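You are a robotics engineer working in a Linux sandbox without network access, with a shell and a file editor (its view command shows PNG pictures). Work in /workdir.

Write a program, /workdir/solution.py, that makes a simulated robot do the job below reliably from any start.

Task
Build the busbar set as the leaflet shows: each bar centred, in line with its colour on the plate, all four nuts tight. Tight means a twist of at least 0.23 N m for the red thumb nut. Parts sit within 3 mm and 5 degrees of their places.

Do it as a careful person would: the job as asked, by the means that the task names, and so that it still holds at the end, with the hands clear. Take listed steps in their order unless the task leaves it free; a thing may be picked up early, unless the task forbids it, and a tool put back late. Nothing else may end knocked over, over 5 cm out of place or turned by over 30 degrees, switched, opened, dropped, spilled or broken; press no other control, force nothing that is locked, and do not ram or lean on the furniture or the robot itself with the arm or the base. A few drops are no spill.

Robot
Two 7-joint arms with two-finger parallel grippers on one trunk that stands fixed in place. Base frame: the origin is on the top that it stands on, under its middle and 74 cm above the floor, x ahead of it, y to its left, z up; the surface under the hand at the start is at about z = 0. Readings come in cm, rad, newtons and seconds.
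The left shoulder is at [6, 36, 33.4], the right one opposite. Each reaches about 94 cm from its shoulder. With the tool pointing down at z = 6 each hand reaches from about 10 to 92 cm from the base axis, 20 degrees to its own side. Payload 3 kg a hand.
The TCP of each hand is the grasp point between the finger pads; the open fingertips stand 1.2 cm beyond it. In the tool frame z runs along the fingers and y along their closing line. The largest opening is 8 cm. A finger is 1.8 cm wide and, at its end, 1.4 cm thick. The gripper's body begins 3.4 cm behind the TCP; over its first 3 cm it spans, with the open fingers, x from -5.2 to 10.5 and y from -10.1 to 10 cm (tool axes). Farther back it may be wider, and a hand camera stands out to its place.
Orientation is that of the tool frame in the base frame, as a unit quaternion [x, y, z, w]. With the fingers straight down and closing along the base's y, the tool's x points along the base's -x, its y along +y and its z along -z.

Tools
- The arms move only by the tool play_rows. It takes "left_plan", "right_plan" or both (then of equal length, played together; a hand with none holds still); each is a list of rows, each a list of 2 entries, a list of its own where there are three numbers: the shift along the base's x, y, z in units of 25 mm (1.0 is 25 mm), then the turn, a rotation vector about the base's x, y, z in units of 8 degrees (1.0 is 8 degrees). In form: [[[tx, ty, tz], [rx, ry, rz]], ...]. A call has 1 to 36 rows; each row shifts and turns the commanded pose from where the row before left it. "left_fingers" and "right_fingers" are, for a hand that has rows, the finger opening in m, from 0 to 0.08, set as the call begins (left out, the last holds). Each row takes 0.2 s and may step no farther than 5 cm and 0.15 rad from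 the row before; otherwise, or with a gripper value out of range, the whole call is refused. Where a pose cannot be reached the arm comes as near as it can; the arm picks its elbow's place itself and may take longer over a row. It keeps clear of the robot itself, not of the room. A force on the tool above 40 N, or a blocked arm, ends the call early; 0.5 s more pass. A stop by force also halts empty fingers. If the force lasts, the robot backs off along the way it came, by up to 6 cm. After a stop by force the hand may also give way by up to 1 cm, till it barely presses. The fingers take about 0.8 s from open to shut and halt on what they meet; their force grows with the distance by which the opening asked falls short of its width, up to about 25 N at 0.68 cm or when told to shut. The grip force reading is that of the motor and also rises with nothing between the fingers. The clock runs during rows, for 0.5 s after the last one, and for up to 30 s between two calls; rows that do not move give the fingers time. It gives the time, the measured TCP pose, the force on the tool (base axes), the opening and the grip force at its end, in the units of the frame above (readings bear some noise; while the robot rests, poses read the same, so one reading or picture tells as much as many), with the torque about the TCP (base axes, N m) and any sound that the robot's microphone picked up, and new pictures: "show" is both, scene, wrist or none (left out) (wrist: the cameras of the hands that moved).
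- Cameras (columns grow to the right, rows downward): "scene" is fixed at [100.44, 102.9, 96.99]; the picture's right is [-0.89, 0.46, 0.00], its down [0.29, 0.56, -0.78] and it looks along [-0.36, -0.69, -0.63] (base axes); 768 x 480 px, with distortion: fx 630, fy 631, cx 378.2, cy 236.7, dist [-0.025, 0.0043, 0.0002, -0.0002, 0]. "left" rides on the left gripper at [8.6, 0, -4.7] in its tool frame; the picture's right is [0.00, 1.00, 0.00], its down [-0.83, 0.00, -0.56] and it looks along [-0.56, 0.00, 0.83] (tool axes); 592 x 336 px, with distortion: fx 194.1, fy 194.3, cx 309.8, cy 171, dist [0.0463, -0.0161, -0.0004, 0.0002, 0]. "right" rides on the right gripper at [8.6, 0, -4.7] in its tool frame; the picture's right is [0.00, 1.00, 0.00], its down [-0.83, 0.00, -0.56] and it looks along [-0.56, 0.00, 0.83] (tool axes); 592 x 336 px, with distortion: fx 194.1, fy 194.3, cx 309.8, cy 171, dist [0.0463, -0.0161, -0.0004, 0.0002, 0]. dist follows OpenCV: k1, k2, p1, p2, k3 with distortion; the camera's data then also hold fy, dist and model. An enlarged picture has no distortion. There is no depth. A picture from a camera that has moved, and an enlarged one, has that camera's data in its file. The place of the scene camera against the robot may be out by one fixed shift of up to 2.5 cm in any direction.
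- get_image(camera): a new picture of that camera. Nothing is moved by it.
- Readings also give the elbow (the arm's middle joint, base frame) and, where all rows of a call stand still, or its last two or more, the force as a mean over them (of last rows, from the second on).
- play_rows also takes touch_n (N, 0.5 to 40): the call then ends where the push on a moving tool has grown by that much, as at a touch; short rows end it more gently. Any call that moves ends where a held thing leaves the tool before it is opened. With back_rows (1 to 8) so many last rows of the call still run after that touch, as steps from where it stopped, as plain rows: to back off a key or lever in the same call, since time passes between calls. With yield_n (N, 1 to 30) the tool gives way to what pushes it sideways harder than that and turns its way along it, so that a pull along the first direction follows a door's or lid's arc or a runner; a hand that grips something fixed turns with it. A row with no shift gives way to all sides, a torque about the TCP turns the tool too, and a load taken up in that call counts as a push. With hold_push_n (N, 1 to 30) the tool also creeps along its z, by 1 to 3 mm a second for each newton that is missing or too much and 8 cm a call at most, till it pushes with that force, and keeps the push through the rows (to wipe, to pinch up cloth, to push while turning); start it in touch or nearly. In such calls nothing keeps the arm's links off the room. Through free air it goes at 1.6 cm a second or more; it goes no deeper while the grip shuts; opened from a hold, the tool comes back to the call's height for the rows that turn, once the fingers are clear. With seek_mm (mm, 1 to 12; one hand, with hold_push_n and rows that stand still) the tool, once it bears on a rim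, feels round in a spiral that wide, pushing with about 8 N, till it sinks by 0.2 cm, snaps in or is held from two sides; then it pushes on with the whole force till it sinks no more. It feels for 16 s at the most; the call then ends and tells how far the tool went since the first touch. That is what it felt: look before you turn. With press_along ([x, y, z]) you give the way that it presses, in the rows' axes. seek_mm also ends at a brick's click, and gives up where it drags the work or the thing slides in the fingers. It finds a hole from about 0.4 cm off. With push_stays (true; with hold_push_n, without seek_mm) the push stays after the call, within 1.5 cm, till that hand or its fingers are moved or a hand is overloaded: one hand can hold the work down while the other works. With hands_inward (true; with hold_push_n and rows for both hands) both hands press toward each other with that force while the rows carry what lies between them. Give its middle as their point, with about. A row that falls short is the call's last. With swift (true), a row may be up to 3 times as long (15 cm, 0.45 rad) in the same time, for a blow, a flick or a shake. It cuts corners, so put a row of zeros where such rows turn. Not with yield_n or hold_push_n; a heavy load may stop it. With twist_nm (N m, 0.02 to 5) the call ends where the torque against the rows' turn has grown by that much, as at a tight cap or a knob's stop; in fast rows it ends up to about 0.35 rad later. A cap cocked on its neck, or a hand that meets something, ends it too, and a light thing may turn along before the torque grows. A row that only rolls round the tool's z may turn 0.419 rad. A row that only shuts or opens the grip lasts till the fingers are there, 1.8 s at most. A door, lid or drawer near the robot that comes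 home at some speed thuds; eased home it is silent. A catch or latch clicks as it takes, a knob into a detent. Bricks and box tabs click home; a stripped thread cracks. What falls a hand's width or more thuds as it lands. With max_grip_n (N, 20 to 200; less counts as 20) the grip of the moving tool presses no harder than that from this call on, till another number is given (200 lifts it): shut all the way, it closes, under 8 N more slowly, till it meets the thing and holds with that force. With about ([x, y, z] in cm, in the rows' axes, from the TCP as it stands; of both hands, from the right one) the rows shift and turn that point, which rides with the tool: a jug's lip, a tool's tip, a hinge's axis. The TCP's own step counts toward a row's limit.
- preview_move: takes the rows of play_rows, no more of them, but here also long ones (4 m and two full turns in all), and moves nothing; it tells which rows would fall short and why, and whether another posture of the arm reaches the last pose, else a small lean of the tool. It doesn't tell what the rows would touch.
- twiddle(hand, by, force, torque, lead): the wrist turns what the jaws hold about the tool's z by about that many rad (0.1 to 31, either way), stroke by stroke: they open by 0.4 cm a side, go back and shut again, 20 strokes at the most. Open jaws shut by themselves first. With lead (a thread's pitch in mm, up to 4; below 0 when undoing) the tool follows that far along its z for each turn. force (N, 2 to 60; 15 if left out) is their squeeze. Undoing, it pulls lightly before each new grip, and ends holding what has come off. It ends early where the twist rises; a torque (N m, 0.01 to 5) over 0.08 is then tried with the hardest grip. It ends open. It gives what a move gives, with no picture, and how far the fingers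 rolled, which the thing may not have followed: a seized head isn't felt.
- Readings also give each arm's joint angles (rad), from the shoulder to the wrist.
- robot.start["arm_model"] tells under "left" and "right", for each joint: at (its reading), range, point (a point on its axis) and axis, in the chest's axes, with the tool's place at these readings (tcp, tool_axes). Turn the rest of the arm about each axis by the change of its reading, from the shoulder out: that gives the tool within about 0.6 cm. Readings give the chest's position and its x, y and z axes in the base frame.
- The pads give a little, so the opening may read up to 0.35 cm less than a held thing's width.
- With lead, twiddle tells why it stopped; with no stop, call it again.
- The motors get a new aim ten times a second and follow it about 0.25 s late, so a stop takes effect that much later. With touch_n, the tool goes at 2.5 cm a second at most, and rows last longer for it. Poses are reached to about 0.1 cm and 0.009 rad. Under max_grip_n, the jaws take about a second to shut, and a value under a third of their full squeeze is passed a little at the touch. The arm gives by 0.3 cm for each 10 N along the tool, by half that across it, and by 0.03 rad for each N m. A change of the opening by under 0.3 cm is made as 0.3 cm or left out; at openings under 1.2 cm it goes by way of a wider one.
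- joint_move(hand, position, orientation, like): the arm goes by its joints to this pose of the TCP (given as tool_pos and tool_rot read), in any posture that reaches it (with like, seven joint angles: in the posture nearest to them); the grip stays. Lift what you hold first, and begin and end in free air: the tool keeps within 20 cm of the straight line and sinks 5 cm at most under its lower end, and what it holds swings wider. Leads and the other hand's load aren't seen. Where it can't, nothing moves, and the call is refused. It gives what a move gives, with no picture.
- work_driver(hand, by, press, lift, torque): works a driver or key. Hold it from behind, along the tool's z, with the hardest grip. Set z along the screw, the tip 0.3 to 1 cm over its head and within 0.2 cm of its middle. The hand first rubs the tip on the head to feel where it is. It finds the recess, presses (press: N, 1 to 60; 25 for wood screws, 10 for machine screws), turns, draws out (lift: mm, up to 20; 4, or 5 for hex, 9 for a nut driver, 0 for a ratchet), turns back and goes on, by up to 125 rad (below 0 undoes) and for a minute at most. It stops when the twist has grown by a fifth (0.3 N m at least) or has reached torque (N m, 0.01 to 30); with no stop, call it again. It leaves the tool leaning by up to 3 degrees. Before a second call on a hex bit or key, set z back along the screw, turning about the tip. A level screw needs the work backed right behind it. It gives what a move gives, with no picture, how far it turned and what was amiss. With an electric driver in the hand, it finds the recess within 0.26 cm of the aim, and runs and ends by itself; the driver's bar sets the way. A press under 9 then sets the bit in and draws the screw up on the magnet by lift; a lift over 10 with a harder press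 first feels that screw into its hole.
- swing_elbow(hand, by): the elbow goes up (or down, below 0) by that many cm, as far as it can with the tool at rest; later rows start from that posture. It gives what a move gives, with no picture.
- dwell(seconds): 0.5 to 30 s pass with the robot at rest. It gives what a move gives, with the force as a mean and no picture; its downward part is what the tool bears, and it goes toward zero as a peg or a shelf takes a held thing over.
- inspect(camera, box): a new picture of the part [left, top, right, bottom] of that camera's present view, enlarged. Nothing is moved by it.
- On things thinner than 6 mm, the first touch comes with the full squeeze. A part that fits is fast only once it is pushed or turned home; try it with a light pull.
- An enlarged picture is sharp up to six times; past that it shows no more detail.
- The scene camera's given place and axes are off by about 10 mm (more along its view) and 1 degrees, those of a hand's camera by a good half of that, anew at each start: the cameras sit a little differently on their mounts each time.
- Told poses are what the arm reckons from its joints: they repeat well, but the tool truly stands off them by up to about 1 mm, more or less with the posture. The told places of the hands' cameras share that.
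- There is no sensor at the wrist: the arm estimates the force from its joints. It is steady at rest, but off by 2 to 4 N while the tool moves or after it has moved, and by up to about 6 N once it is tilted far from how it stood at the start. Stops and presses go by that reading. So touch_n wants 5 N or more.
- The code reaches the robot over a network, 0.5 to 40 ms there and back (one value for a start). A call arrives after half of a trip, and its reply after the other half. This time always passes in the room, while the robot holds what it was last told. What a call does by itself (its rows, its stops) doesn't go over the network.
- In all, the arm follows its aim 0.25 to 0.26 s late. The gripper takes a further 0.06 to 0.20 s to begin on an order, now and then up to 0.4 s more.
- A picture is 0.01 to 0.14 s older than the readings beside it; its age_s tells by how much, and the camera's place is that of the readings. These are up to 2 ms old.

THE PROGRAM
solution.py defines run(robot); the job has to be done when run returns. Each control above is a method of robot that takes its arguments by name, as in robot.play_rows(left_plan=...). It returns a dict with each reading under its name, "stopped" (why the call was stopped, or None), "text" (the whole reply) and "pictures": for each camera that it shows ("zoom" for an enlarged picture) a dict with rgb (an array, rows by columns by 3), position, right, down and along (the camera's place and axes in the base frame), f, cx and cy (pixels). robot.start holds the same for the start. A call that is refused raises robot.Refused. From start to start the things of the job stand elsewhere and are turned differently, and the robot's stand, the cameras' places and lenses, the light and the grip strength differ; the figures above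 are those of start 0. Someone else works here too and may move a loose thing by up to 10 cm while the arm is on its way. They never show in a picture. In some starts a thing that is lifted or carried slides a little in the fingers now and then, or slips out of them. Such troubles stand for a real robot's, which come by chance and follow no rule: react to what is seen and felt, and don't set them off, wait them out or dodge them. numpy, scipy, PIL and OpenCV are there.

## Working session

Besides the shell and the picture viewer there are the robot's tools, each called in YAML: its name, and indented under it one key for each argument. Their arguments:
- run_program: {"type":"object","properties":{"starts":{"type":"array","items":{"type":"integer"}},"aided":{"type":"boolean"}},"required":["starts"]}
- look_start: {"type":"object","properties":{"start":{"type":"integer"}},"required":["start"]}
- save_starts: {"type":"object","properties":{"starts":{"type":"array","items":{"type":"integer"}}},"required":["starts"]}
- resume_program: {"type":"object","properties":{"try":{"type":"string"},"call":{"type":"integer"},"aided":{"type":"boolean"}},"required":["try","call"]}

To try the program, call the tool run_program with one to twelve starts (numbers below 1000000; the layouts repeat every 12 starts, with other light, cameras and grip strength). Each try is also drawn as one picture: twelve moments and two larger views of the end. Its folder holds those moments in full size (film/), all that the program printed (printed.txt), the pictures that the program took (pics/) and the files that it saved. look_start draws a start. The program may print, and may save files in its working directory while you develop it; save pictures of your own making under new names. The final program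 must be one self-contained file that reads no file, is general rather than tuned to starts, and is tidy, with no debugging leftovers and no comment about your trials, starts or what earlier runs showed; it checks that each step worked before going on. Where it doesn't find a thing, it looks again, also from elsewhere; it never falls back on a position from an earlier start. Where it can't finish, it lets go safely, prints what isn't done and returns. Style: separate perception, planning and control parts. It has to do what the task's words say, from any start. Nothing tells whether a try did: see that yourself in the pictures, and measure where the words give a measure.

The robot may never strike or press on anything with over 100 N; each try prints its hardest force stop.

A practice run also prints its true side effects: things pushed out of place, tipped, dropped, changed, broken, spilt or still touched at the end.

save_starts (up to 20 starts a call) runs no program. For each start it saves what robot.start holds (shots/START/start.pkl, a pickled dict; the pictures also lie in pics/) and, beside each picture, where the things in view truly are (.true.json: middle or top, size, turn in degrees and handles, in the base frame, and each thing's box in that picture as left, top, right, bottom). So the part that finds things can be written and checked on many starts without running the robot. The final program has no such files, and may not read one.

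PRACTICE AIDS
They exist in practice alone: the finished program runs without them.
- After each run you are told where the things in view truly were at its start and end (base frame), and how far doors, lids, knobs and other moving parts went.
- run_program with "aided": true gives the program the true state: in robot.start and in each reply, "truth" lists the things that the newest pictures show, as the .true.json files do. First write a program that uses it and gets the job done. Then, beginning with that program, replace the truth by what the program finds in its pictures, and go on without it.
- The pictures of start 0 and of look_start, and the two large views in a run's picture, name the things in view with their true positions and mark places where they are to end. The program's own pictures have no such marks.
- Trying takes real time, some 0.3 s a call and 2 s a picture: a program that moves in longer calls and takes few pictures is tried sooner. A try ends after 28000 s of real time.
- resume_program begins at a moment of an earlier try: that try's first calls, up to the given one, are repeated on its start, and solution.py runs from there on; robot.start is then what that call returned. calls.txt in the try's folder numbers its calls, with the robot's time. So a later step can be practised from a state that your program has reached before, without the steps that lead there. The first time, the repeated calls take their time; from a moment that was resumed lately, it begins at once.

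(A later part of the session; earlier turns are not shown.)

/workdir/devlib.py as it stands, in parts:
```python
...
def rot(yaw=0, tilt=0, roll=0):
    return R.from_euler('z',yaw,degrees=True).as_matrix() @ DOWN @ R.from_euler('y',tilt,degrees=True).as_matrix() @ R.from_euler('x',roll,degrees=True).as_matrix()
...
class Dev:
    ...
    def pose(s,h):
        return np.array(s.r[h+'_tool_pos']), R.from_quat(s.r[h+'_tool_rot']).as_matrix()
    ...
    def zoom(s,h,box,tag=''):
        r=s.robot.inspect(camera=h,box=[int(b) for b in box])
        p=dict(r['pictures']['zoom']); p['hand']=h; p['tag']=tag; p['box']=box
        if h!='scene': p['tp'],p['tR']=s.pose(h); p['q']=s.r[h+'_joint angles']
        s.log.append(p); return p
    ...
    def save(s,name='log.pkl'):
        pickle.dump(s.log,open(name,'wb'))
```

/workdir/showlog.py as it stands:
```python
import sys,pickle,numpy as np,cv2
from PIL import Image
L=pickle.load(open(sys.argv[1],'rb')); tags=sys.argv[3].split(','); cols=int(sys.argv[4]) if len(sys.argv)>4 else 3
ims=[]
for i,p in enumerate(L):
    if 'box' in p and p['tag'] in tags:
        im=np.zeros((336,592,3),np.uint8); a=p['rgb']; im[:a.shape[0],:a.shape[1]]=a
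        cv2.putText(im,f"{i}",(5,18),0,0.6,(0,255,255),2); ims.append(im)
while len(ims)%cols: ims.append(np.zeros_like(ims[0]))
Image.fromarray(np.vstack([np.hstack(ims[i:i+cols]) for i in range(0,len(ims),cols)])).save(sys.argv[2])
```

View /workdir/tmp/a.png

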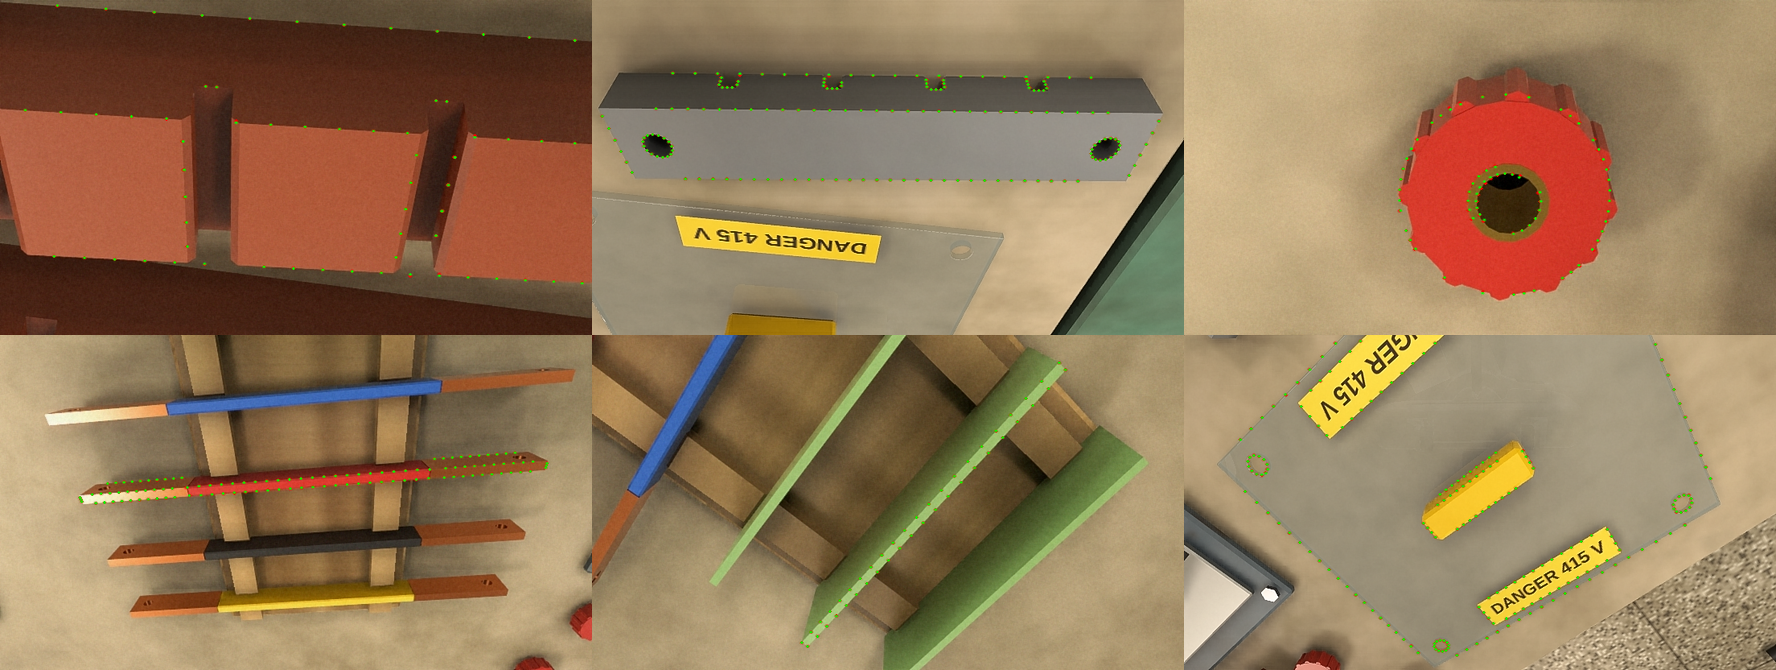

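```bash
cd /workdir; cat >> devlib.py <<'EOF'
class Dev2(Dev):
    def __init__(s,robot):
        super().__init__(robot); s.cmd={h:s.pose(h) for h in('left','right')}
    def go(s,h,p,Rm,step=3.0,rstep=0.13,quiet=False,still=0,fingers=None,**kw):
        p0,R0=s.cmd[h]; p=np.array(p,float)
        d=p-p0; w=R.from_matrix(Rm@R0.T).as_rotvec()
        n=int(max(1,np.ceil(np.linalg.norm(d)/step),np.ceil(np.linalg.norm(w)/rstep)))
        rows=[[list(map(float,d/n/2.5)),list(map(float,np.degrees(w)/n/8))]]*n+[[[0,0,0],[0,0,0]]]*still
        if fingers is not None: kw[h+'_fingers']=fingers/100
        while rows:
            s.r=s.robot.play_rows(**{h+'_plan':rows[:36]},**kw); rows=rows[36:]
            if s.r['stopped']: break
        p1,R1=s.pose(h)
        s.cmd[h]=(p1,R1) if s.r['stopped'] else (p,Rm)
        extra=[l for l in s.r['text'].split('\n') if not l.startswith(('left','right','time','chest'))]
        if not quiet: print('go',h,np.round(p,2),'err',np.round(p1-p,2),np.round(np.degrees(R.from_matrix(R1@Rm.T).as_rotvec()),2),s.r['stopped'],'F',s.r[h+'_wrist_force'],'w',s.r[h+'_grip_width'],s.r[h+'_finger_force'],'t',s.r['time'],extra)
    def grip(s,h,w,**kw): s.go(h,*s.cmd[h],fingers=w,**kw)
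    def up(s,h,z,**kw):
        p,Rm=s.cmd[h]; s.go(h,[p[0],p[1],z],Rm,**kw)
EOF
cat > exp.py <<'EOF'
def run(robot):
    d=Dev2(robot)
    d.go('left',[45,45,30],rot())
    h='right'
    d.go(h,[50,-30,25],rot(90))
    for k in range(4): d.go(h,[50,-30,25],rot(90))
    for k in range(4): d.go(h,[50,-30,24.9-.1*k],rot(90))
    for k in range(4): d.go(h,[50,-30,24-1*k],rot(90),step=.3)
    for k in range(4): d.go(h,[50,-30,20-1*k],rot(90),step=.3,touch_n=8)
    for k in range(3): d.go(h,[50,-30,16-1*k],rot(90),step=.3,still=5)
    for w in (8,4,1.5,0): 
        d.grip(h,w); d.zoom(h,[0,0,592,336],'fingers'); d.zoom(h,[210,222,410,336],'fingers')
    def J(u,v,z,h):
        x,y,a={'right':(44.446,-7.282,-0.075),'left':(44.427,-7.335,-0.071)}[h]
        return np.array([x+u*np.cos(a)-v*np.sin(a),y+u*np.sin(a)+v*np.cos(a),1.4+z]),np.degrees(a)
    def pics(h,tag):
        d.zoom(h,[0,0,592,336],tag); d.zoom(h,[10,0,592,330],tag+'b') if 0 else None
    def sc(tag): d.zoom('scene',[270,120,510,290],tag)
    def do(h,tag,pick,pyaw,opening,u,v,zs,dyaw,zh,rel):
        print('---',tag)
        d.go(h,[pick[0],pick[1],12],rot(pyaw),fingers=opening)
        d.go(h,pick,rot(pyaw),step=1.5,touch_n=10)
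        d.grip(h,0); pics(h,tag)
        d.up(h,14,step=1.5); pics(h,tag)
        P,a=J(u,v,zs,h)
        d.go(h,[P[0],P[1],14],rot(a+dyaw))
        d.up(h,P[2]+zh,step=1.5); pics(h,tag); sc(tag)
        d.up(h,P[2]-.4,step=.3,touch_n=10); pics(h,tag); sc(tag)
        d.grip(h,rel); d.up(h,14,step=1.5)
    do(h,'sup',[59.54,-8.5,2.75],85.6,3.7,0,-8.5,2.75,0,7.2,3.7)
    do(h,'sup2',[65.3,-9.05,2.75],79,3.7,0,8.5,2.75,0,7.2,3.7)
    a=np.radians(4.3)
    for i,(k,u) in enumerate([(0,-5.1),(2,-1.7),(-1,1.7),(1,5.1)]):
        do(h,'bar' if i==0 else 'bar2',[47.3+4.2*k*np.cos(a),-44.85+4.2*k*np.sin(a),2.75],94.3,1.8,u,0,3.75,90,1.5,1.5)
    for i,(k,u) in enumerate([(-2,-3.4),(-3,0),(-4,3.4)]):
        do(h,'barr' if i==0 else 'barr2',[47.3+4.2*k*np.cos(a),-44.85+4.2*k*np.sin(a),5.65],94.3,1.8,u,0,5.25,90,1.5,1.3)
    d.go(h,[45,-45,25],rot(90))
    h='left'
    d.go(h,[45,25,20],rot(-90))
    do(h,'clamp',[46.97+.03,26.66+1.7,2.25],-90.9,3.8,-1.7,-8.5,5.25,0,4.2,3.6)
    do(h,'clamp2',[36.4+1.7*np.sin(np.radians(15)),27+1.7*np.cos(np.radians(15)),2.25],-105,3.8,-1.7,8.5,5.25,0,4.2,3.6)
    do(h,'shroud',[60.48,20.69,1.9],-99,3,0,0,6.9,-90,2.2,2.8)
    d.save()
EOF
cat devlib.py exp.py > solution.py
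```

```text
(no output)
```

run_program:
  starts: [1]

```text
start 1: the program ran to its end; ended at 274 s after 215 calls; force stops 0; side effects: none; picture: runs/006_start1/film.png
truly, at the start (base frame, cm): brown support middle [65.3, -9.1, 1.3], turned 169.0 degrees; grey clamp middle [47.0, 26.7, 1.0], turned 179.0 degrees; brown support middle [59.5, -8.6, 1.3], turned 176.0 degrees; grey clamp middle [36.4, 27.0, 1.0], turned 165.0 degrees; red busbar middle [47.3, -44.9, 1.8], turned 94.0 degrees; yellow busbar middle [55.6, -44.3, 1.8], turned 94.0 degrees; blue busbar middle [43.1, -45.2, 1.8], turned 94.0 degrees; black busbar middle [51.4, -44.6, 1.8], turned 94.0 degrees; phase barrier middle [38.9, -45.5, 3.1], turned 94.0 degrees; phase barrier middle [34.7, -45.8, 3.1], turned 94.0 degrees; phase barrier middle [30.5, -46.1, 3.1], turned 94.0 degrees; clear shroud middle [60.5, 20.7, 1.2], turned 81.0 degrees; red thumb nut middle [64.5, -25.0, 0.8], turned 97.0 degrees; red thumb nut middle [58.7, -22.4, 0.8], turned 86.0 degrees; red thumb nut middle [67.8, 6.1, 0.8], turned 81.0 degrees; red thumb nut middle [61.6, 3.8, 0.8], turned 82.0 degrees
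truly, at the end (base frame, cm): brown support middle [45.2, 1.1, 2.6], turned 85.0 degrees; grey clamp middle [44.1, -15.9, 9.0], turned -94.0 degrees; brown support middle [58.2, -11.1, 1.3], turned 175.0 degrees; grey clamp middle [45.2, 1.1, 5.4], turned -94.0 degrees; red busbar middle [39.5, -6.9, 3.5], turned 86.0 degrees; yellow busbar middle [42.9, -7.1, 3.9], turned 86.0 degrees; blue busbar middle [46.3, -7.5, 3.9], turned 86.0 degrees; black busbar middle [49.7, -7.5, 3.5], turned 86.0 degrees; phase barrier middle [41.1, -7.0, 4.0], turned 86.0 degrees; phase barrier middle [44.5, -7.3, 4.0], turned 85.0 degrees; phase barrier middle [47.9, -7.5, 4.0], turned 86.0 degrees; clear shroud middle [44.5, -7.5, 10.2], turned 86.0 degrees; red thumb nut middle [64.5, -25.0, 0.8], turned 97.0 degrees; red thumb nut middle [58.7, -22.4, 0.8], turned 86.0 degrees; red thumb nut middle [67.8, 6.1, 0.8], turned 81.0 degrees; red thumb nut middle [61.6, 3.8, 0.8], turned 82.0 degrees
5] err [0.02 0.07 0.06] [0.   0.   0.05] None F [-0.2, 0.7, 0.5] w 2.76 24.6 t 244.6 []
go left [36.84 28.64 14.  ] err [-0.01  0.12  0.1 ] [ 0.16 -0.02  0.14] None F [0.2, -1.4, -2.1] w 2.76 25.2 t 246.7 []
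go left [43.33  1.26 14.  ] err [-0.03  0.04  0.14] [-0.01 -0.23  0.05] None F [0.3, 0.8, -1.3] w 2.76 24.8 t 250.0 []
go left [43.33  1.26 10.85] err [-0.03 -0.    0.03] [-0.   -0.11 -0.17] None F [0.1, -0.2, -0.3] w 2.76 25.2 t 251.1 []
go left [43.33  1.26  6.25] err [-0.05 -0.01  2.39] [-0.12 -0.23 -0.17] stopped in row 11 (left hand): the force on the tool changed by as much as was asked; the commanded pose now lies on the row's line, as far along as the tool got F [-0.9, -0.7, 1.2] w 2.76 24.9 t 253.8 ["stopped in row 11 (left hand): the force on the tool changed by as much as was asked; the commanded pose now lies on the row's line, as far along as the tool got"]
go left [43.28  1.25  8.64] err [ 0.    0.   -0.01] [-0.    0.    0.57] None F [-0.2, 0.3, 1.0] w 3.57 0.1 t 254.7 []
go left [43.28  1.25 14.  ] err [ 0.01  0.02 -0.03] [-0.    0.    0.57] None F [0.0, 0.1, -1.7] w 3.57 0.0 t 256.0 []
--- shroud
go left [60.48 20.69 12.  ] err [-0.04  0.1   0.03] [0.17 0.15 0.49] None F [-0.4, -0.8, 0.6] w 2.97 0.0 t 259.1 []
go left [60.48 20.69  1.9 ] err [-0.01  0.1   0.11] [0.25 0.06 0.08] None F [-0.1, -0.3, 1.6] w 2.97 0.1 t 263.7 []
go left [60.48 20.69  1.9 ] err [-0.02  0.1   0.11] [0.25 0.06 0.08] None F [0.1, -0.1, 2.0] w 1.57 24.4 t 265.0 []
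go left [60.48 20.69 14.  ] err [0.   0.09 0.06] [ 0.32 -0.03  0.24] None F [-0.9, -0.5, -3.9] w 1.57 24.9 t 267.3 []
go left [44.43 -7.34 14.  ] err [-0.02  0.04 -0.03] [ 0.32 -0.17  0.26] None F [0.9, 1.9, -1.1] w 1.57 24.9 t 270.0 []
go left [44.43 -7.34 10.5 ] err [0.08 0.   0.47] [-0.25 -0.07  0.18] None F [-0.3, 1.8, 10.7] w 1.57 25.2 t 271.1 []
go left [44.43 -7.34  7.9 ] err [0.06 0.03 3.06] [-0.41 -0.23  0.18] stopped in row 3 (left hand): the force on the tool changed by as much as was asked; the commanded pose now lies on the row's line, as far along as the tool got F [-0.1, -2.5, 1.5] w 1.57 24.7 t 272.2 ["stopped in row 3 (left hand): the force on the tool changed by as much as was asked; the commanded pose now lies on the row's line, as far along as the tool got"]
go left [44.49 -7.31 10.96] err [-0.1   0.06 -0.02] [0.65 0.14 0.  ] None F [0.2, -1.1, 2.0] w 2.8 0.1 t 273.1 []
go left [44.49 -7.31 14.  ] err [-0.09  0.09 -0.07] [0.73 0.06 0.08] None F [-0.2, -1.1, 0.3] w 2.8 0.0 t 274.2 []
```

```bash
cd /workdir; sed -E 's/stopped in row ([0-9]+) \([a-z]+ hand\): the force on the tool changed[^F]*F/STOP\1 F/; s/\["stopped.*//; s/ None//; s/ \[\]$//' runs/006_start1/printed.txt | head -90; python3 showlog.py runs/006_start1/log.pkl tmp/a.png fingers,sup
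```

```text
go left [45. 45. 30.] err [ 0.   -0.02 -0.05] [ 0.    0.11 -0.11] F [0.5, -0.3, -0.4] w 8.01 0.0 t 3.1
go right [ 50. -30.  25.] err [-0.05 -0.06  0.  ] [0.24 0.08 0.16] F [0.9, 0.7, -2.4] w 8.01 0.0 t 6.2
go right [ 50. -30.  25.] err [-0.07 -0.07  0.  ] [0.24 0.08 0.  ] F [0.8, 0.7, -2.4] w 8.01 0.0 t 6.9
go right [ 50. -30.  25.] err [-0.07 -0.07  0.  ] [0.24 0.08 0.  ] F [0.9, 0.6, -2.3] w 8.01 0.0 t 7.6
go right [ 50. -30.  25.] err [-0.07 -0.07  0.  ] [0.24 0.08 0.  ] F [0.8, 0.7, -2.4] w 8.01 0.1 t 8.3
go right [ 50. -30.  25.] err [-0.07 -0.07  0.  ] [0.24 0.08 0.  ] F [0.8, 0.7, -2.4] w 8.01 0.0 t 9.0
go right [ 50.  -30.   24.9] err [-0.05 -0.07 -0.02] [0.24 0.08 0.  ] F [1.1, 0.4, -1.9] w 8.01 0.1 t 9.7
go right [ 50.  -30.   24.8] err [-0.08 -0.09 -0.03] [0.24 0.08 0.  ] F [1.4, 0.6, -1.7] w 8.01 0.0 t 10.4
go right [ 50.  -30.   24.7] err [-0.07 -0.06 -0.02] [0.24 0.08 0.  ] F [1.8, 1.3, -1.8] w 8.01 0.0 t 11.1
go right [ 50.  -30.   24.6] err [-0.09 -0.06 -0.05] [0.24 0.08 0.  ] F [1.3, 1.2, -1.7] w 8.01 0.1 t 11.8
go right [ 50. -30.  24.] err [-0.06 -0.02  0.01] [0.24 0.08 0.  ] F [1.3, 2.2, -2.0] w 8.01 0.1 t 12.8
go right [ 50. -30.  23.] err [-0.07 -0.01 -0.06] [0.24 0.08 0.  ] F [2.4, 1.0, -2.3] w 8.01 0.1 t 14.1
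go right [ 50. -30.  22.] err [-0.01  0.    0.02] [0.24 0.08 0.  ] F [1.2, 0.9, -2.9] w 8.01 0.1 t 15.3
go right [ 50. -30.  21.] err [-0.05 -0.02  0.  ] [0.24 0.08 0.  ] F [0.2, 1.2, -3.2] w 8.01 0.1 t 16.6
go right [ 50. -30.  20.] err [-0.05 -0.02 -0.06] [0.24 0.08 0.  ] F [0.0, 0.9, -1.8] w 8.01 0.1 t 17.9
go right [ 50. -30.  19.] err [-0.01  0.    0.01] [0.24 0.08 0.  ] F [-0.7, -1.1, -1.0] w 8.01 0.1 t 19.2
go right [ 50. -30.  18.] err [ 0.   -0.04 -0.04] [0.24 0.08 0.  ] F [-0.8, 0.2, -1.4] w 8.01 0.0 t 20.6
go right [ 50. -30.  17.] err [ 0.01 -0.03 -0.05] [0.24 0.08 0.  ] F [-1.0, 0.4, 0.2] w 8.01 0.0 t 21.9
go right [ 50. -30.  16.] err [-0.03 -0.07  0.04] [0.24 0.08 0.  ] F [-0.8, 0.7, -1.0] w 8.01 0.1 t 24.1
go right [ 50. -30.  15.] err [ 0.   -0.06  0.03] [0.24 0.08 0.  ] F [-0.1, -0.3, -1.5] w 8.01 0.0 t 26.4
go right [ 50. -30.  14.] err [ 0.02 -0.05 -0.03] [0.41 0.08 0.  ] F [0.4, 1.1, -1.7] w 8.01 0.1 t 28.8
go right [ 50. -30.  14.] err [ 0.02 -0.05 -0.03] [0.41 0.08 0.  ] F [0.4, 1.0, -1.7] w 8.01 0.0 t 29.5
go right [ 50. -30.  14.] err [ 0.01 -0.04 -0.03] [-0.   -0.32  0.  ] F [0.4, 0.9, -1.7] w 3.99 0.0 t 30.6
go right [ 50. -30.  14.] err [ 0.01 -0.04 -0.04] [-0.   -0.32  0.  ] F [0.4, 0.9, -1.8] w 1.5 0.1 t 31.5
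go right [ 50. -30.  14.] err [ 0.01 -0.04 -0.04] [-0.   -0.32  0.  ] F [0.4, 0.9, -1.8] w 0.0 19.2 t 32.6
--- sup
go right [59.54 -8.5  12.  ] err [-0.07  0.01  0.01] [0.01 0.16 0.19] F [0.4, -2.3, -1.1] w 3.71 0.0 t 34.8
go right [59.54 -8.5   2.75] err [-0.02 -0.03  1.08] [0.17 0.16 0.19] STOP7 F [-0.1, 1.0, -1.1] w 3.71 0.1 t 39.0 
go right [59.52 -8.53  3.83] err [-0.02  0.    0.  ] [0. 0. 0.] F [-0.7, 1.3, -2.4] w 0.0 19.7 t 40.1
go right [59.52 -8.53 14.  ] err [-0.06  0.03 -0.07] [0. 0. 0.] F [-0.4, -0.7, -0.9] w 0.0 19.2 t 42.0
go right [ 43.81 -15.76  14.  ] err [-0.05 -0.04 -0.06] [-0.35 -0.1  -0.29] F [0.8, 0.4, -2.6] w 0.0 19.4 t 45.1
go right [ 43.81 -15.76  11.35] err [-0.06 -0.02 -0.02] [-0.34  0.01 -0.06] F [1.6, 0.0, -2.3] w 0.0 19.5 t 46.1
go right [ 43.81 -15.76   3.75] err [-0.07  0.02  0.01] [-0.22  0.12 -0.06] F [0.5, 0.7, -1.6] w 0.0 20.2 t 51.8
go right [ 43.81 -15.76   3.75] err [-0.09 -0.24  0.01] [-0.34  0.24 -0.06] F [-0.3, -7.3, -0.1] w 3.53 0.1 t 52.9
go right [ 43.81 -15.76  14.  ] err [-0.08 -0.01 -0.01] [-0.34  0.01 -0.06] F [-0.1, 0.7, -2.7] w 3.71 0.1 t 54.8
--- sup2
go right [65.3  -9.05 12.  ] err [-0.04 -0.07 -0.07] [-0.09 -0.07 -0.03] F [0.2, 0.9, -1.2] w 3.71 0.2 t 57.7
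go right [65.3  -9.05  2.75] err [-0.09 -0.04 -0.04] [ 0.06 -0.25 -0.2 ] F [0.2, 1.8, -2.5] w 3.71 0.0 t 61.9
go right [65.3  -9.05  2.75] err [-0.1  -0.04 -0.04] [ 0.06 -0.25 -0.2 ] F [-0.3, 1.7, -2.0] w 2.8 25.2 t 62.8
go right [65.3  -9.05 14.  ] err [-0.13 -0.02 -0.02] [-0.02 -0.16 -0.2 ] F [0.3, -0.1, -4.5] w 2.8 24.7 t 64.9
go right [45.08  1.19 14.  ] err [-0.02 -0.1   0.  ] [-0.22  0.12  0.05] F [0.0, 1.5, -3.7] w 2.8 25.5 t 67.8
go right [45.08  1.19 11.35] err [-0.05 -0.11  0.02] [-0.22  0.24  0.17] F [0.3, 0.3, -4.7] w 2.8 24.9 t 68.8
go right [45.08  1.19  3.75] err [ 0.01 -0.01  6.89] [-0.22  0.24 -0.29] STOP5 F [0.0, 1.3, -3.1] w 2.8 24.7 t 70.3 
go right [45.09  1.18 10.64] err [ 0.   -0.01  0.  ] [-0.11  0.    0.  ] F [-0.2, 1.1, -2.1] w 3.67 0.2 t 71.9
go right [45.09  1.18 14.  ] err [-0.05 -0.09 -0.01] [-0.12 -0.11  0.  ] F [-0.1, -0.7, -1.0] w 3.67 0.1 t 73.0
--- bar
go right [ 47.3  -44.85  12.  ] err [-0.03 -0.11  0.06] [0.4  0.26 0.16] F [1.8, 0.4, -1.1] w 1.78 0.0 t 76.7
go right [ 47.3  -44.85   2.75] err [ 0.   -0.1   0.05] [ 0.09 -0.24 -0.  ] F [-1.0, 0.2, -1.8] w 1.78 0.0 t 80.9
go right [ 47.3  -44.85   2.75] err [ 0.01 -0.09  0.06] [ 0.09 -0.24 -0.  ] F [-0.5, 0.2, -1.8] w 0.49 24.6 t 81.8
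go right [ 47.3  -44.85  14.  ] err [-0.04 -0.09  0.09] [-0.08 -0.08 -0.  ] F [1.0, 0.0, -5.1] w 0.49 25.3 t 83.9
go right [39.36 -6.9  14.  ] err [ 0.02 -0.03  0.12] [ 0.16 -0.01  0.  ] F [-0.4, -1.5, -3.3] w 0.49 25.5 t 87.2
go right [39.36 -6.9   6.65] err [ 0.07 -0.1   0.11] [0.25 0.07 0.08] F [0.0, 0.7, -3.7] w 0.49 25.1 t 88.7
go right [39.36 -6.9   4.75] err [ 0.03 -0.1   0.2 ] [0.49 0.14 0.08] F [0.1, 0.7, -2.3] w 0.49 25.2 t 90.7
go right [39.36 -6.9   4.75] err [ 0.04 -0.06  0.09] [ 0.16 -0.01  0.08] F [0.3, 0.2, -3.0] w 1.47 0.1 t 91.6
go right [39.36 -6.9  14.  ] err [ 0.06 -0.12  0.13] [ 0.08 -0.08  0.08] F [-0.1, -0.9, -1.8] w 1.47 0.0 t 93.5
--- bar2
go right [ 55.68 -44.22  12.  ] err [ 0.06 -0.11  0.15] [ 0.25 -0.07  0.16] F [0.3, 1.6, -1.5] w 1.78 0.0 t 96.8
go right [ 55.68 -44.22   2.75] err [ 0.05 -0.15  0.18] [ 0.25 -0.07 -0.  ] F [0.9, -1.0, -0.7] w 1.78 0.1 t 101.0
go right [ 55.68 -44.22   2.75] err [ 0.05 -0.18  0.2 ] [-0.17  0.16 -0.  ] F [0.6, -1.8, -0.7] w 0.49 24.8 t 101.9
go right [ 55.68 -44.22  14.  ] err [ 0.1  -0.17  0.18] [ 0.  0. -0.] F [0.0, -1.3, -5.5] w 0.49 24.8 t 104.2
go right [42.75 -7.15 14.  ] err [ 0.12 -0.08  0.21] [ 0.08 -0.08  0.08] F [0.3, 0.9, -3.6] w 0.49 25.2 t 107.5
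go right [42.75 -7.15  6.65] err [ 0.11 -0.1   0.19] [ 0.24 -0.09  0.08] F [1.6, -0.4, -3.6] w 0.49 25.4 t 109.0
go right [42.75 -7.15  4.75] err [ 0.11 -0.12  0.3 ] [ 0.56 -0.1   0.16] F [0.7, -0.2, -1.5] w 0.49 25.1 t 111.0
go right [42.75 -7.15  4.75] err [ 0.11 -0.11  0.23] [0.25 0.23 0.16] F [1.1, 0.0, -1.8] w 1.47 0.1 t 111.9
go right [42.75 -7.15 14.  ] err [ 0.11 -0.15  0.2 ] [0.17 0.16 0.16] F [0.8, -0.2, -1.9] w 1.47 0.1 t 113.8
--- bar2
go right [ 43.11 -45.16  12.  ] err [ 0.2  -0.13  0.2 ] [0.16 0.01 0.16] F [0.3, -0.2, -2.9] w 1.78 0.1 t 117.0
go right [ 43.11 -45.16   2.75] err [ 0.16 -0.08  0.25] [0.4  0.1  0.16] F [-0.3, 0.4, -3.5] w 1.78 0.1 t 121.2
go right [ 43.11 -45.16   2.75] err [ 0.13 -0.09  0.25] [0.4  0.1  0.16] F [-2.5, 0.3, -2.9] w 0.49 24.9 t 122.3
go right [ 43.11 -45.16  14.  ] err [ 0.14 -0.15  0.28] [0.08 0.08 0.16] F [1.6, 0.2, -5.1] w 0.49 24.8 t 124.4
go right [46.14 -7.41 14.  ] err [ 0.1  -0.07  0.29] [-0.01 -0.16  0.32] F [-0.6, -1.5, -4.1] w 0.49 25.1 t 127.5
go right [46.14 -7.41  6.65] err [ 0.09 -0.14  0.28] [ 0.08 -0.08  0.32] F [1.3, 0.1, -3.2] w 0.49 24.7 t 129.1
go right [46.14 -7.41  4.75] err [ 0.12 -0.13  0.44] [ 0.4  -0.1   0.41] F [-1.2, 1.4, 1.6] w 0.49 25.1 t 131.0
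go right [46.14 -7.41  4.75] err [ 0.12 -0.15  0.45] [ 0.4  -0.1   0.41] F [0.7, 2.3, -1.1] w 1.47 0.2 t 132.3
go right [46.14 -7.41 14.  ] err [ 0.08 -0.14  0.29] [0.01 0.16 0.32] F [-0.1, 0.3, -2.7] w 1.47 0.0 t 134.2
--- bar2
go right [ 51.49 -44.54  12.  ] err [ 0.07 -0.22  0.26] [-0.01  0.16 -0.  ] F [-0.2, 0.4, -2.5] w 1.78 0.1 t 137.4
go right [ 51.49 -44.54   2.75] err [ 0.09 -0.17  0.35] [ 0.  0. -0.] F [1.0, -1.2, -2.8] w 1.78 0.1 t 141.6
go right [ 51.49 -44.54   2.75] err [ 0.08 -0.17  0.34] [-0.08  0.08  0.16] F [0.3, -1.4, -2.8] w 0.49 24.6 t 142.7
go right [ 51.49 -44.54  14.  ] err [ 0.09 -0.17  0.42] [-0.25  0.07  0.16] F [0.8, 0.1, -3.9] w 0.49 24.5 t 144.8
go right [49.53 -7.66 14.  ] err [ 0.09 -0.06  0.36] [-0.16  0.01  0.49] F [0.0, 2.3, -3.5] w 0.49 25.1 t 147.9
go right [49.53 -7.66  6.65] err [ 0.07 -0.15  0.32] [0.01 0.16 0.  ] F [0.1, 1.7, -3.1] w 0.49 24.3 t 149.4
go right [49.53 -7.66  4.75] err [ 0.09 -0.11  0.53] [0.41 0.07 0.08] F [0.3, 1.2, -1.3] w 0.49 25.1 t 151.4
go right [49.53 -7.66  4.75] err [ 0.11 -0.15  0.38] [-0.16  0.01  0.08] F [1.2, 1.1, -1.7] w 1.47 0.0 t 152.5
go right [49.53 -7.66 14.  ] err [ 0.12 -0.17  0.38] [-0.08 -0.08  0.08] F [0.0, -1.4, -2.2] w 1.47 0.1 t 154.4
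--- barr
go right [ 38.92 -45.48  12.  ] err [ 0.04 -0.2   0.38] [ 0.16  0.17 -0.09] F [-0.2, -0.1, -2.2] w 1.78 0.1 t 157.7
go right [ 38.92 -45.48   5.65] err [ 0.09 -0.17  0.39] [ 0.16  0.17 -0.09] F [0.9, 1.3, -2.2] w 1.78 0.0 t 160.8
go right [ 38.92 -45.48   5.65] err [ 0.09 -0.17  0.39] [ 0.16  0.17 -0.09] F [0.9, 1.3, -2.2] w 0.17 25.3 t 161.7
go right [ 38.92 -45.48  14.  ] err [ 0.03 -0.15  0.4 ] [-0.01  0.16 -0.17] F [0.0, 0.8, -3.1] w 0.17 24.8 t 163.4Traceback (most recent call last):
  File "/workdir/showlog.py", line 7, in <module>
    im=np.zeros((336,592,3),np.uint8); a=p['rgb']; im[:a.shape[0],:a.shape[1]]=a
                                                   ~~^^^^^^^^^^^^^^^^^^^^^^^^^
ValueError: could not broadcast input array from shape (480,768,3) into shape (336,592,3)
```

View /workdir/runs/006_start1/film.png

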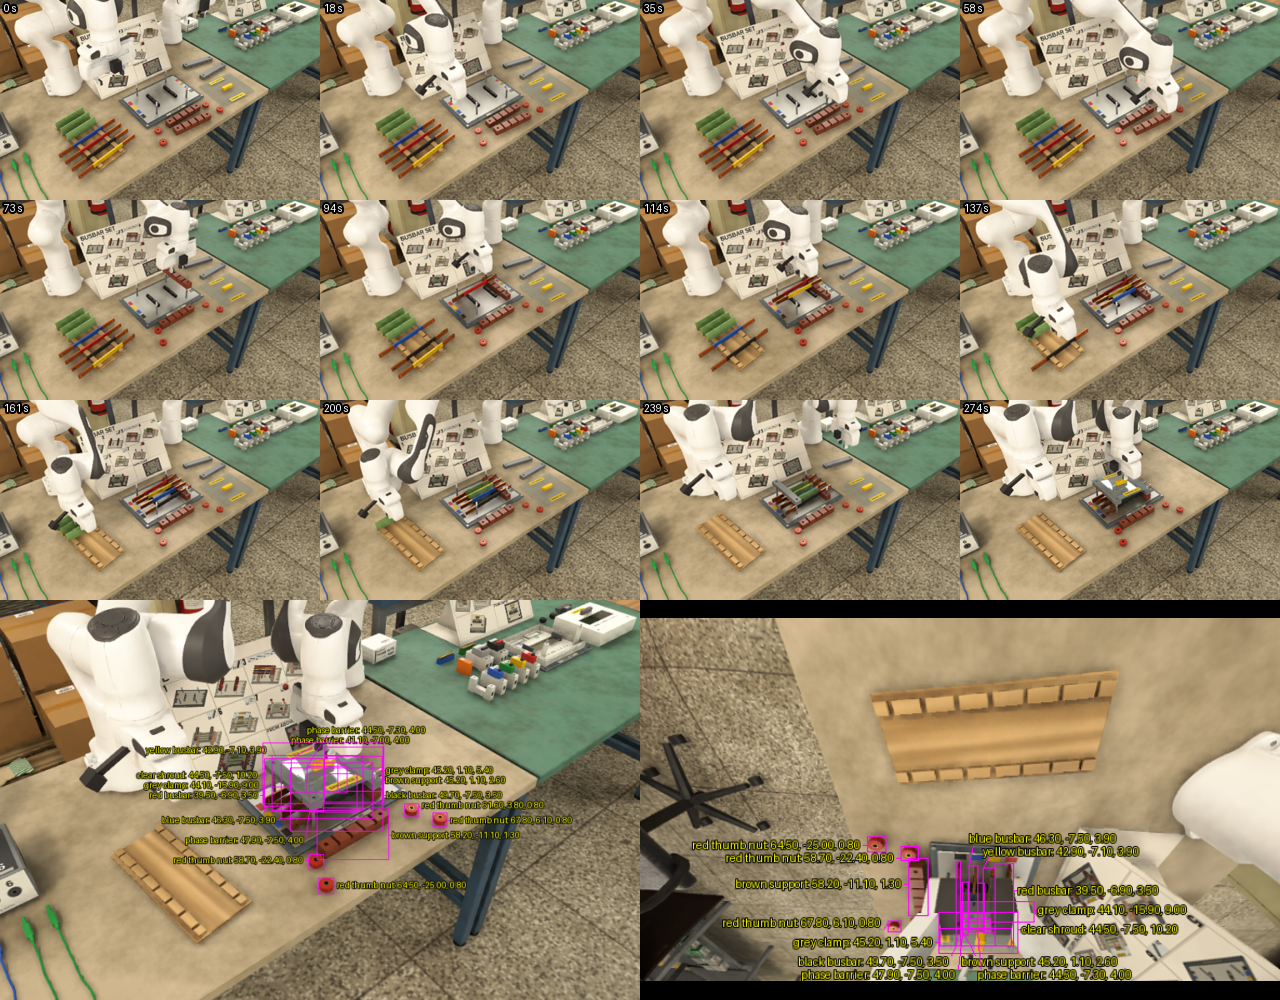

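```bash
cd /workdir; cat > showlog.py <<'EOF'
import sys,pickle,numpy as np,cv2
from PIL import Image
L=pickle.load(open(sys.argv[1],'rb')); tags=sys.argv[3].split(','); cols=int(sys.argv[4]) if len(sys.argv)>4 else 3
ims=[]
for i,p in enumerate(L):
    if 'box' in p and (p['tag'] in tags or str(i) in tags):
        im=cv2.resize(p['rgb'],(592,335),interpolation=cv2.INTER_AREA)
        cv2.putText(im,f"{i}",(5,18),0,0.6,(0,255,255),2); ims.append(im)
while len(ims)%cols: ims.append(np.zeros_like(ims[0]))
Image.fromarray(np.vstack([np.hstack(ims[i:i+cols]) for i in range(0,len(ims),cols)])).save(sys.argv[2])
EOF
python3 - <<'EOF'
import pickle,numpy as np
from scipy.spatial.transform import Rotation as R
np.set_printoptions(precision=3,suppress=True,linewidth=150)
L=pickle.load(open('runs/006_start1/log.pkl','rb'))
print([(i,p['tag']) for i,p in enumerate(L) if i==0 or L[i-1]['tag']!=p['tag']])
for p in L[:12]:
    M=np.array([p['right'],p['down'],p['along']])
    if p['hand']!='scene': print(p['position'],p['right'],p['along'],p['tR'].T@(p['position']-p['tp']), R.from_matrix(p['tR'].T@M.T).as_euler('xyz',degrees=True))
EOF
sed -E 's/stopped in row ([0-9]+) \([a-z]+ hand\): the force on the tool changed[^F]*F/STOP\1 F/; s/\["stopped.*//; s/ None//; s/ \[\]$//' runs/006_start1/printed.txt | sed -n '91,135p' | cut -c1-120
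python3 showlog.py runs/006_start1/log.pkl tmp/a.png 0,4,7,8,14,16,20,22,46,62,64,76
```

```text
[(0, 'fingers'), (8, 'sup'), (14, 'sup2'), (20, 'bar'), (26, 'bar2'), (44, 'barr'), (50, 'barr2'), (62, 'clamp'), (68, 'clamp2'), (74, 'shroud')]
[ 49.89 -38.61  18.72] [-1.    -0.     0.002] [-0.001  0.568 -0.823] [ 8.526  0.137 -4.81 ] [-34.17    0.005  89.983]
[ 49.89 -38.61  18.72] [-1.    -0.     0.002] [-0.001  0.568 -0.823] [ 8.526  0.137 -4.81 ] [-34.17    0.005  89.983]
[ 49.85 -38.57  18.76] [-1.    -0.    -0.005] [ 0.004  0.563 -0.827] [ 8.53   0.133 -4.791] [-34.241   0.031  89.987]
[ 49.85 -38.57  18.76] [-1.    -0.    -0.005] [ 0.004  0.563 -0.827] [ 8.53   0.133 -4.791] [-34.241   0.031  89.987]
[ 49.85 -38.57  18.76] [-1.    -0.    -0.005] [ 0.004  0.563 -0.827] [ 8.53   0.133 -4.801] [-34.237   0.038  89.988]
[ 49.85 -38.57  18.76] [-1.    -0.    -0.005] [ 0.004  0.563 -0.827] [ 8.53   0.133 -4.801] [-34.237   0.038  89.988]
[ 49.85 -38.57  18.75] [-1.    -0.    -0.005] [ 0.004  0.563 -0.827] [ 8.53   0.133 -4.791] [-34.237   0.038  89.988]
[ 49.85 -38.57  18.75] [-1.    -0.    -0.005] [ 0.004  0.563 -0.827] [ 8.53   0.133 -4.791] [-34.237   0.038  89.988]
[ 58.76 -17.04   8.59] [-0.997  0.074  0.004] [ 0.039  0.563 -0.825] [ 8.528  0.127 -4.783] [-34.208   0.044  90.049]
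[ 58.7  -16.98  18.7 ] [-0.997  0.074  0.003] [ 0.039  0.562 -0.826] [ 8.5    0.149 -4.793] [-34.165   0.016  90.062]
[ 35.27 -14.96  16.11] [ 0.077  0.997 -0.005] [ 0.56  -0.047 -0.827] [ 8.517  0.145 -4.783] [-34.156   0.056  90.06 ]
go right [41.06 -7.03 14.  ] err [-0.02 -0.08  0.33] [0.09 0.24 0.41] F [2.4, -1.3, -1.6] w 0.17 24.9 t 166.7
go right [41.06 -7.03  8.15] err [ 0.06 -0.15  0.39] [0.09 0.24 0.32] F [2.1, 0.1, -1.8] w 0.17 24.9 t 168.0
go right [41.06 -7.03  6.25] err [ 0.02 -0.13  0.69] [0.09 0.24 0.32] STOP7 F [-0.3, -0.3, -2.4] w 0.17 24.8 t 170.4 
go right [41.08 -7.16  6.94] err [ 0.    0.   -0.01] [0. 0. 0.] F [-0.1, -0.3, -2.6] w 1.29 0.1 t 171.3
go right [41.08 -7.16 14.  ] err [-0.02 -0.02  0.02] [0. 0. 0.] F [-0.9, 0.4, -2.2] w 1.29 0.0 t 172.8
--- barr2
go right [ 34.74 -45.79  12.  ] err [ 0.03 -0.05  0.02] [ 0.41 -0.23 -0.17] F [-0.9, 0.9, -2.5] w 1.78 0.0 t 176.1
go right [ 34.74 -45.79   5.65] err [0.06 0.04 0.05] [-0.07 -0.25 -0.17] F [0.9, 1.0, -1.7] w 1.78 0.0 t 179.2
go right [ 34.74 -45.79   5.65] err [0.05 0.03 0.05] [-0.07 -0.25 -0.17] F [1.0, 1.0, -1.6] w 0.24 24.6 t 180.1
go right [ 34.74 -45.79  14.  ] err [-0.03 -0.01  0.04] [ 0.01 -0.16 -0.41] F [1.7, -0.8, -3.9] w 0.24 25.4 t 181.9
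go right [44.45 -7.28 14.  ] err [-0.05  0.07  0.04] [-0.17 -0.32 -0.16] F [-0.7, -0.5, -1.2] w 0.24 24.6 t 185.2
go right [44.45 -7.28  8.15] err [-0.02  0.05  0.05] [-0.01 -0.32 -0.16] F [0.5, 0.3, -0.8] w 0.24 25.1 t 186.5
go right [44.45 -7.28  6.25] err [0.03 0.07 0.32] [-0.01 -0.32 -0.16] F [-1.9, -1.8, 6.4] w 0.24 25.0 t 188.4
go right [44.45 -7.28  6.25] err [0.02 0.05 0.31] [-0.01 -0.16 -0.16] F [0.5, 0.0, -1.6] w 1.33 0.0 t 189.8
go right [44.45 -7.28 14.  ] err [0.   0.01 0.1 ] [-0.01 -0.32 -0.16] F [-1.4, 1.3, -2.8] w 1.33 0.1 t 191.5
--- barr2
go right [ 30.55 -46.11  12.  ] err [0.   0.06 0.03] [ 0.1  -0.56 -0.33] F [-0.1, 0.1, -2.4] w 1.82 0.0 t 196.3
go right [ 30.55 -46.11   5.65] err [0.02 0.07 0.09] [ 0.1  -0.56 -0.33] F [-1.1, 0.0, -2.0] w 1.82 0.0 t 199.3
go right [ 30.55 -46.11   5.65] err [0.03 0.08 0.09] [-0.4  -0.26 -0.33] F [-1.1, 0.3, -2.4] w 0.24 25.1 t 200.4
go right [ 30.55 -46.11  14.  ] err [0.04 0.08 0.08] [ 0.01 -0.16 -0.41] F [-0.2, -1.0, -3.0] w 0.24 25.0 t 202.1
go right [47.84 -7.54 14.  ] err [-0.01  0.13  0.09] [-0.34 -0.31  0.  ] F [0.6, 0.1, -0.6] w 0.24 25.0 t 205.6
go right [47.84 -7.54  8.15] err [-0.03  0.07  0.  ] [-0.25 -0.23  0.08] F [-0.2, -0.2, -2.8] w 0.24 25.3 t 206.9
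go right [47.84 -7.54  6.25] err [-0.01  0.05  0.34] [-0.41 -0.23  0.08] F [-1.9, -0.4, 4.4] w 0.24 25.0 t 208.9
go right [47.84 -7.54  6.25] err [-0.02  0.03  0.33] [-0.41 -0.23  0.08] F [0.1, -1.0, -1.5] w 1.33 0.1 t 210.4
go right [47.84 -7.54 14.  ] err [0.04 0.06 0.13] [-0.41 -0.23  0.  ] F [1.2, 1.8, -3.0] w 1.33 0.0 t 212.1
go right [ 45. -45.  25.] err [ 0.03 -0.05  0.18] [-0.08 -0.41 -0.16] F [1.0, 0.4, -2.9] w 1.33 0.0 t 215.6
go left [45. 25. 20.] err [ 0.06 -0.15 -0.06] [ 0.08  0.08 -0.08] F [0.5, 1.0, -0.1] w 8.01 0.0 t 218.7
--- clamp
go left [47.   28.36 12.  ] err [ 0.07 -0.12 -0.1 ] [-0.   -0.16  0.09] F [-0.6, -0.3, 0.7] w 3.81 0.1 t 219.8
go left [47.   28.36  2.25] err [ 0.03 -0.06 -0.03] [-0.   -0.32  0.09] F [-0.6, -0.9, 1.3] w 3.81 0.1 t 224.2
go left [47.   28.36  2.25] err [ 0.02 -0.06 -0.03] [-0.   -0.16  0.09] F [-0.5, -0.8, 1.3] w 2.76 24.8 t 225.3
go left [47.   28.36 14.  ] err [ 0.04 -0.1   0.01] [ 0.08 -0.24  0.09] F [0.1, -0.9, -2.6] w 2.76 24.9 t 227.4
go left [ 42.13 -15.69  14.  ] err [ 0.1  -0.18  0.01] [0.12 0.11 0.05] F [-0.4, 1.0, -1.8] w 2.76 24.9 t 231.0
go left [ 42.13 -15.69  10.85] err [ 0.12 -0.09  0.01] [0.01 0.23 0.05] F [-0.1, 0.3, -0.6] w 2.76 24.7 t 232.1
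go left [ 42.13 -15.69   6.25] err [ 0.17 -0.17  3.93] [ 0.12  0.11 -0.06] STOP5 F [0.7, 0.3, 0.3] w 2.76 24.6 t 233.7 
go left [ 42.3  -15.86  10.18] err [ 0.    0.   -0.01] [ 0.   -0.    0.11] F [1.3, 0.1, 0.5] w 3.57 0.0 t 234.7
go left [ 42.3  -15.86  14.  ] err [-0.03  0.02  0.03] [-0.11  0.    0.11] F [0.5, -0.7, -1.6] w 3.57 0.0 t 235.8
--- clamp2
go left [36.84 28.64 12.  ] err [0.03 0.09 0.06] [-0.09 -0.07 -0.21] F [0.9, -1.6, 0.2] w 3.88 0.1 t 239.3
go left [36.84 28.64  2.25] err [0.03 0.08 0.06] [0.   0.   0.05] F [-0.4, 0.9, 0.3] w 3.88 0.2 t 243.7
go left [36.84 28.64  2.25] err [0.02 0.07 0.06] [0.   0.   0.05] F [-0.2, 0.7, 0.5] w 2.76 24.6 t 244.6
go left [36.84 28.64 14.  ] err [-0.01  0.12  0.1 ] [ 0.16 -0.02  0.14] F [0.2, -1.4, -2.1] w 2.76 25.2 t 246.7
go left [43.33  1.26 14.  ] err [-0.03  0.04  0.14] [-0.01 -0.23  0.05] F [0.3, 0.8, -1.3] w 2.76 24.8 t 250.0
go left [43.33  1.26 10.85] err [-0.03 -0.    0.03] [-0.   -0.11 -0.17] F [0.1, -0.2, -0.3] w 2.76 25.2 t 251.1
go left [43.33  1.26  6.25] err [-0.05 -0.01  2.39] [-0.12 -0.23 -0.17] STOP11 F [-0.9, -0.7, 1.2] w 2.76 24.9 t 253.8 
```

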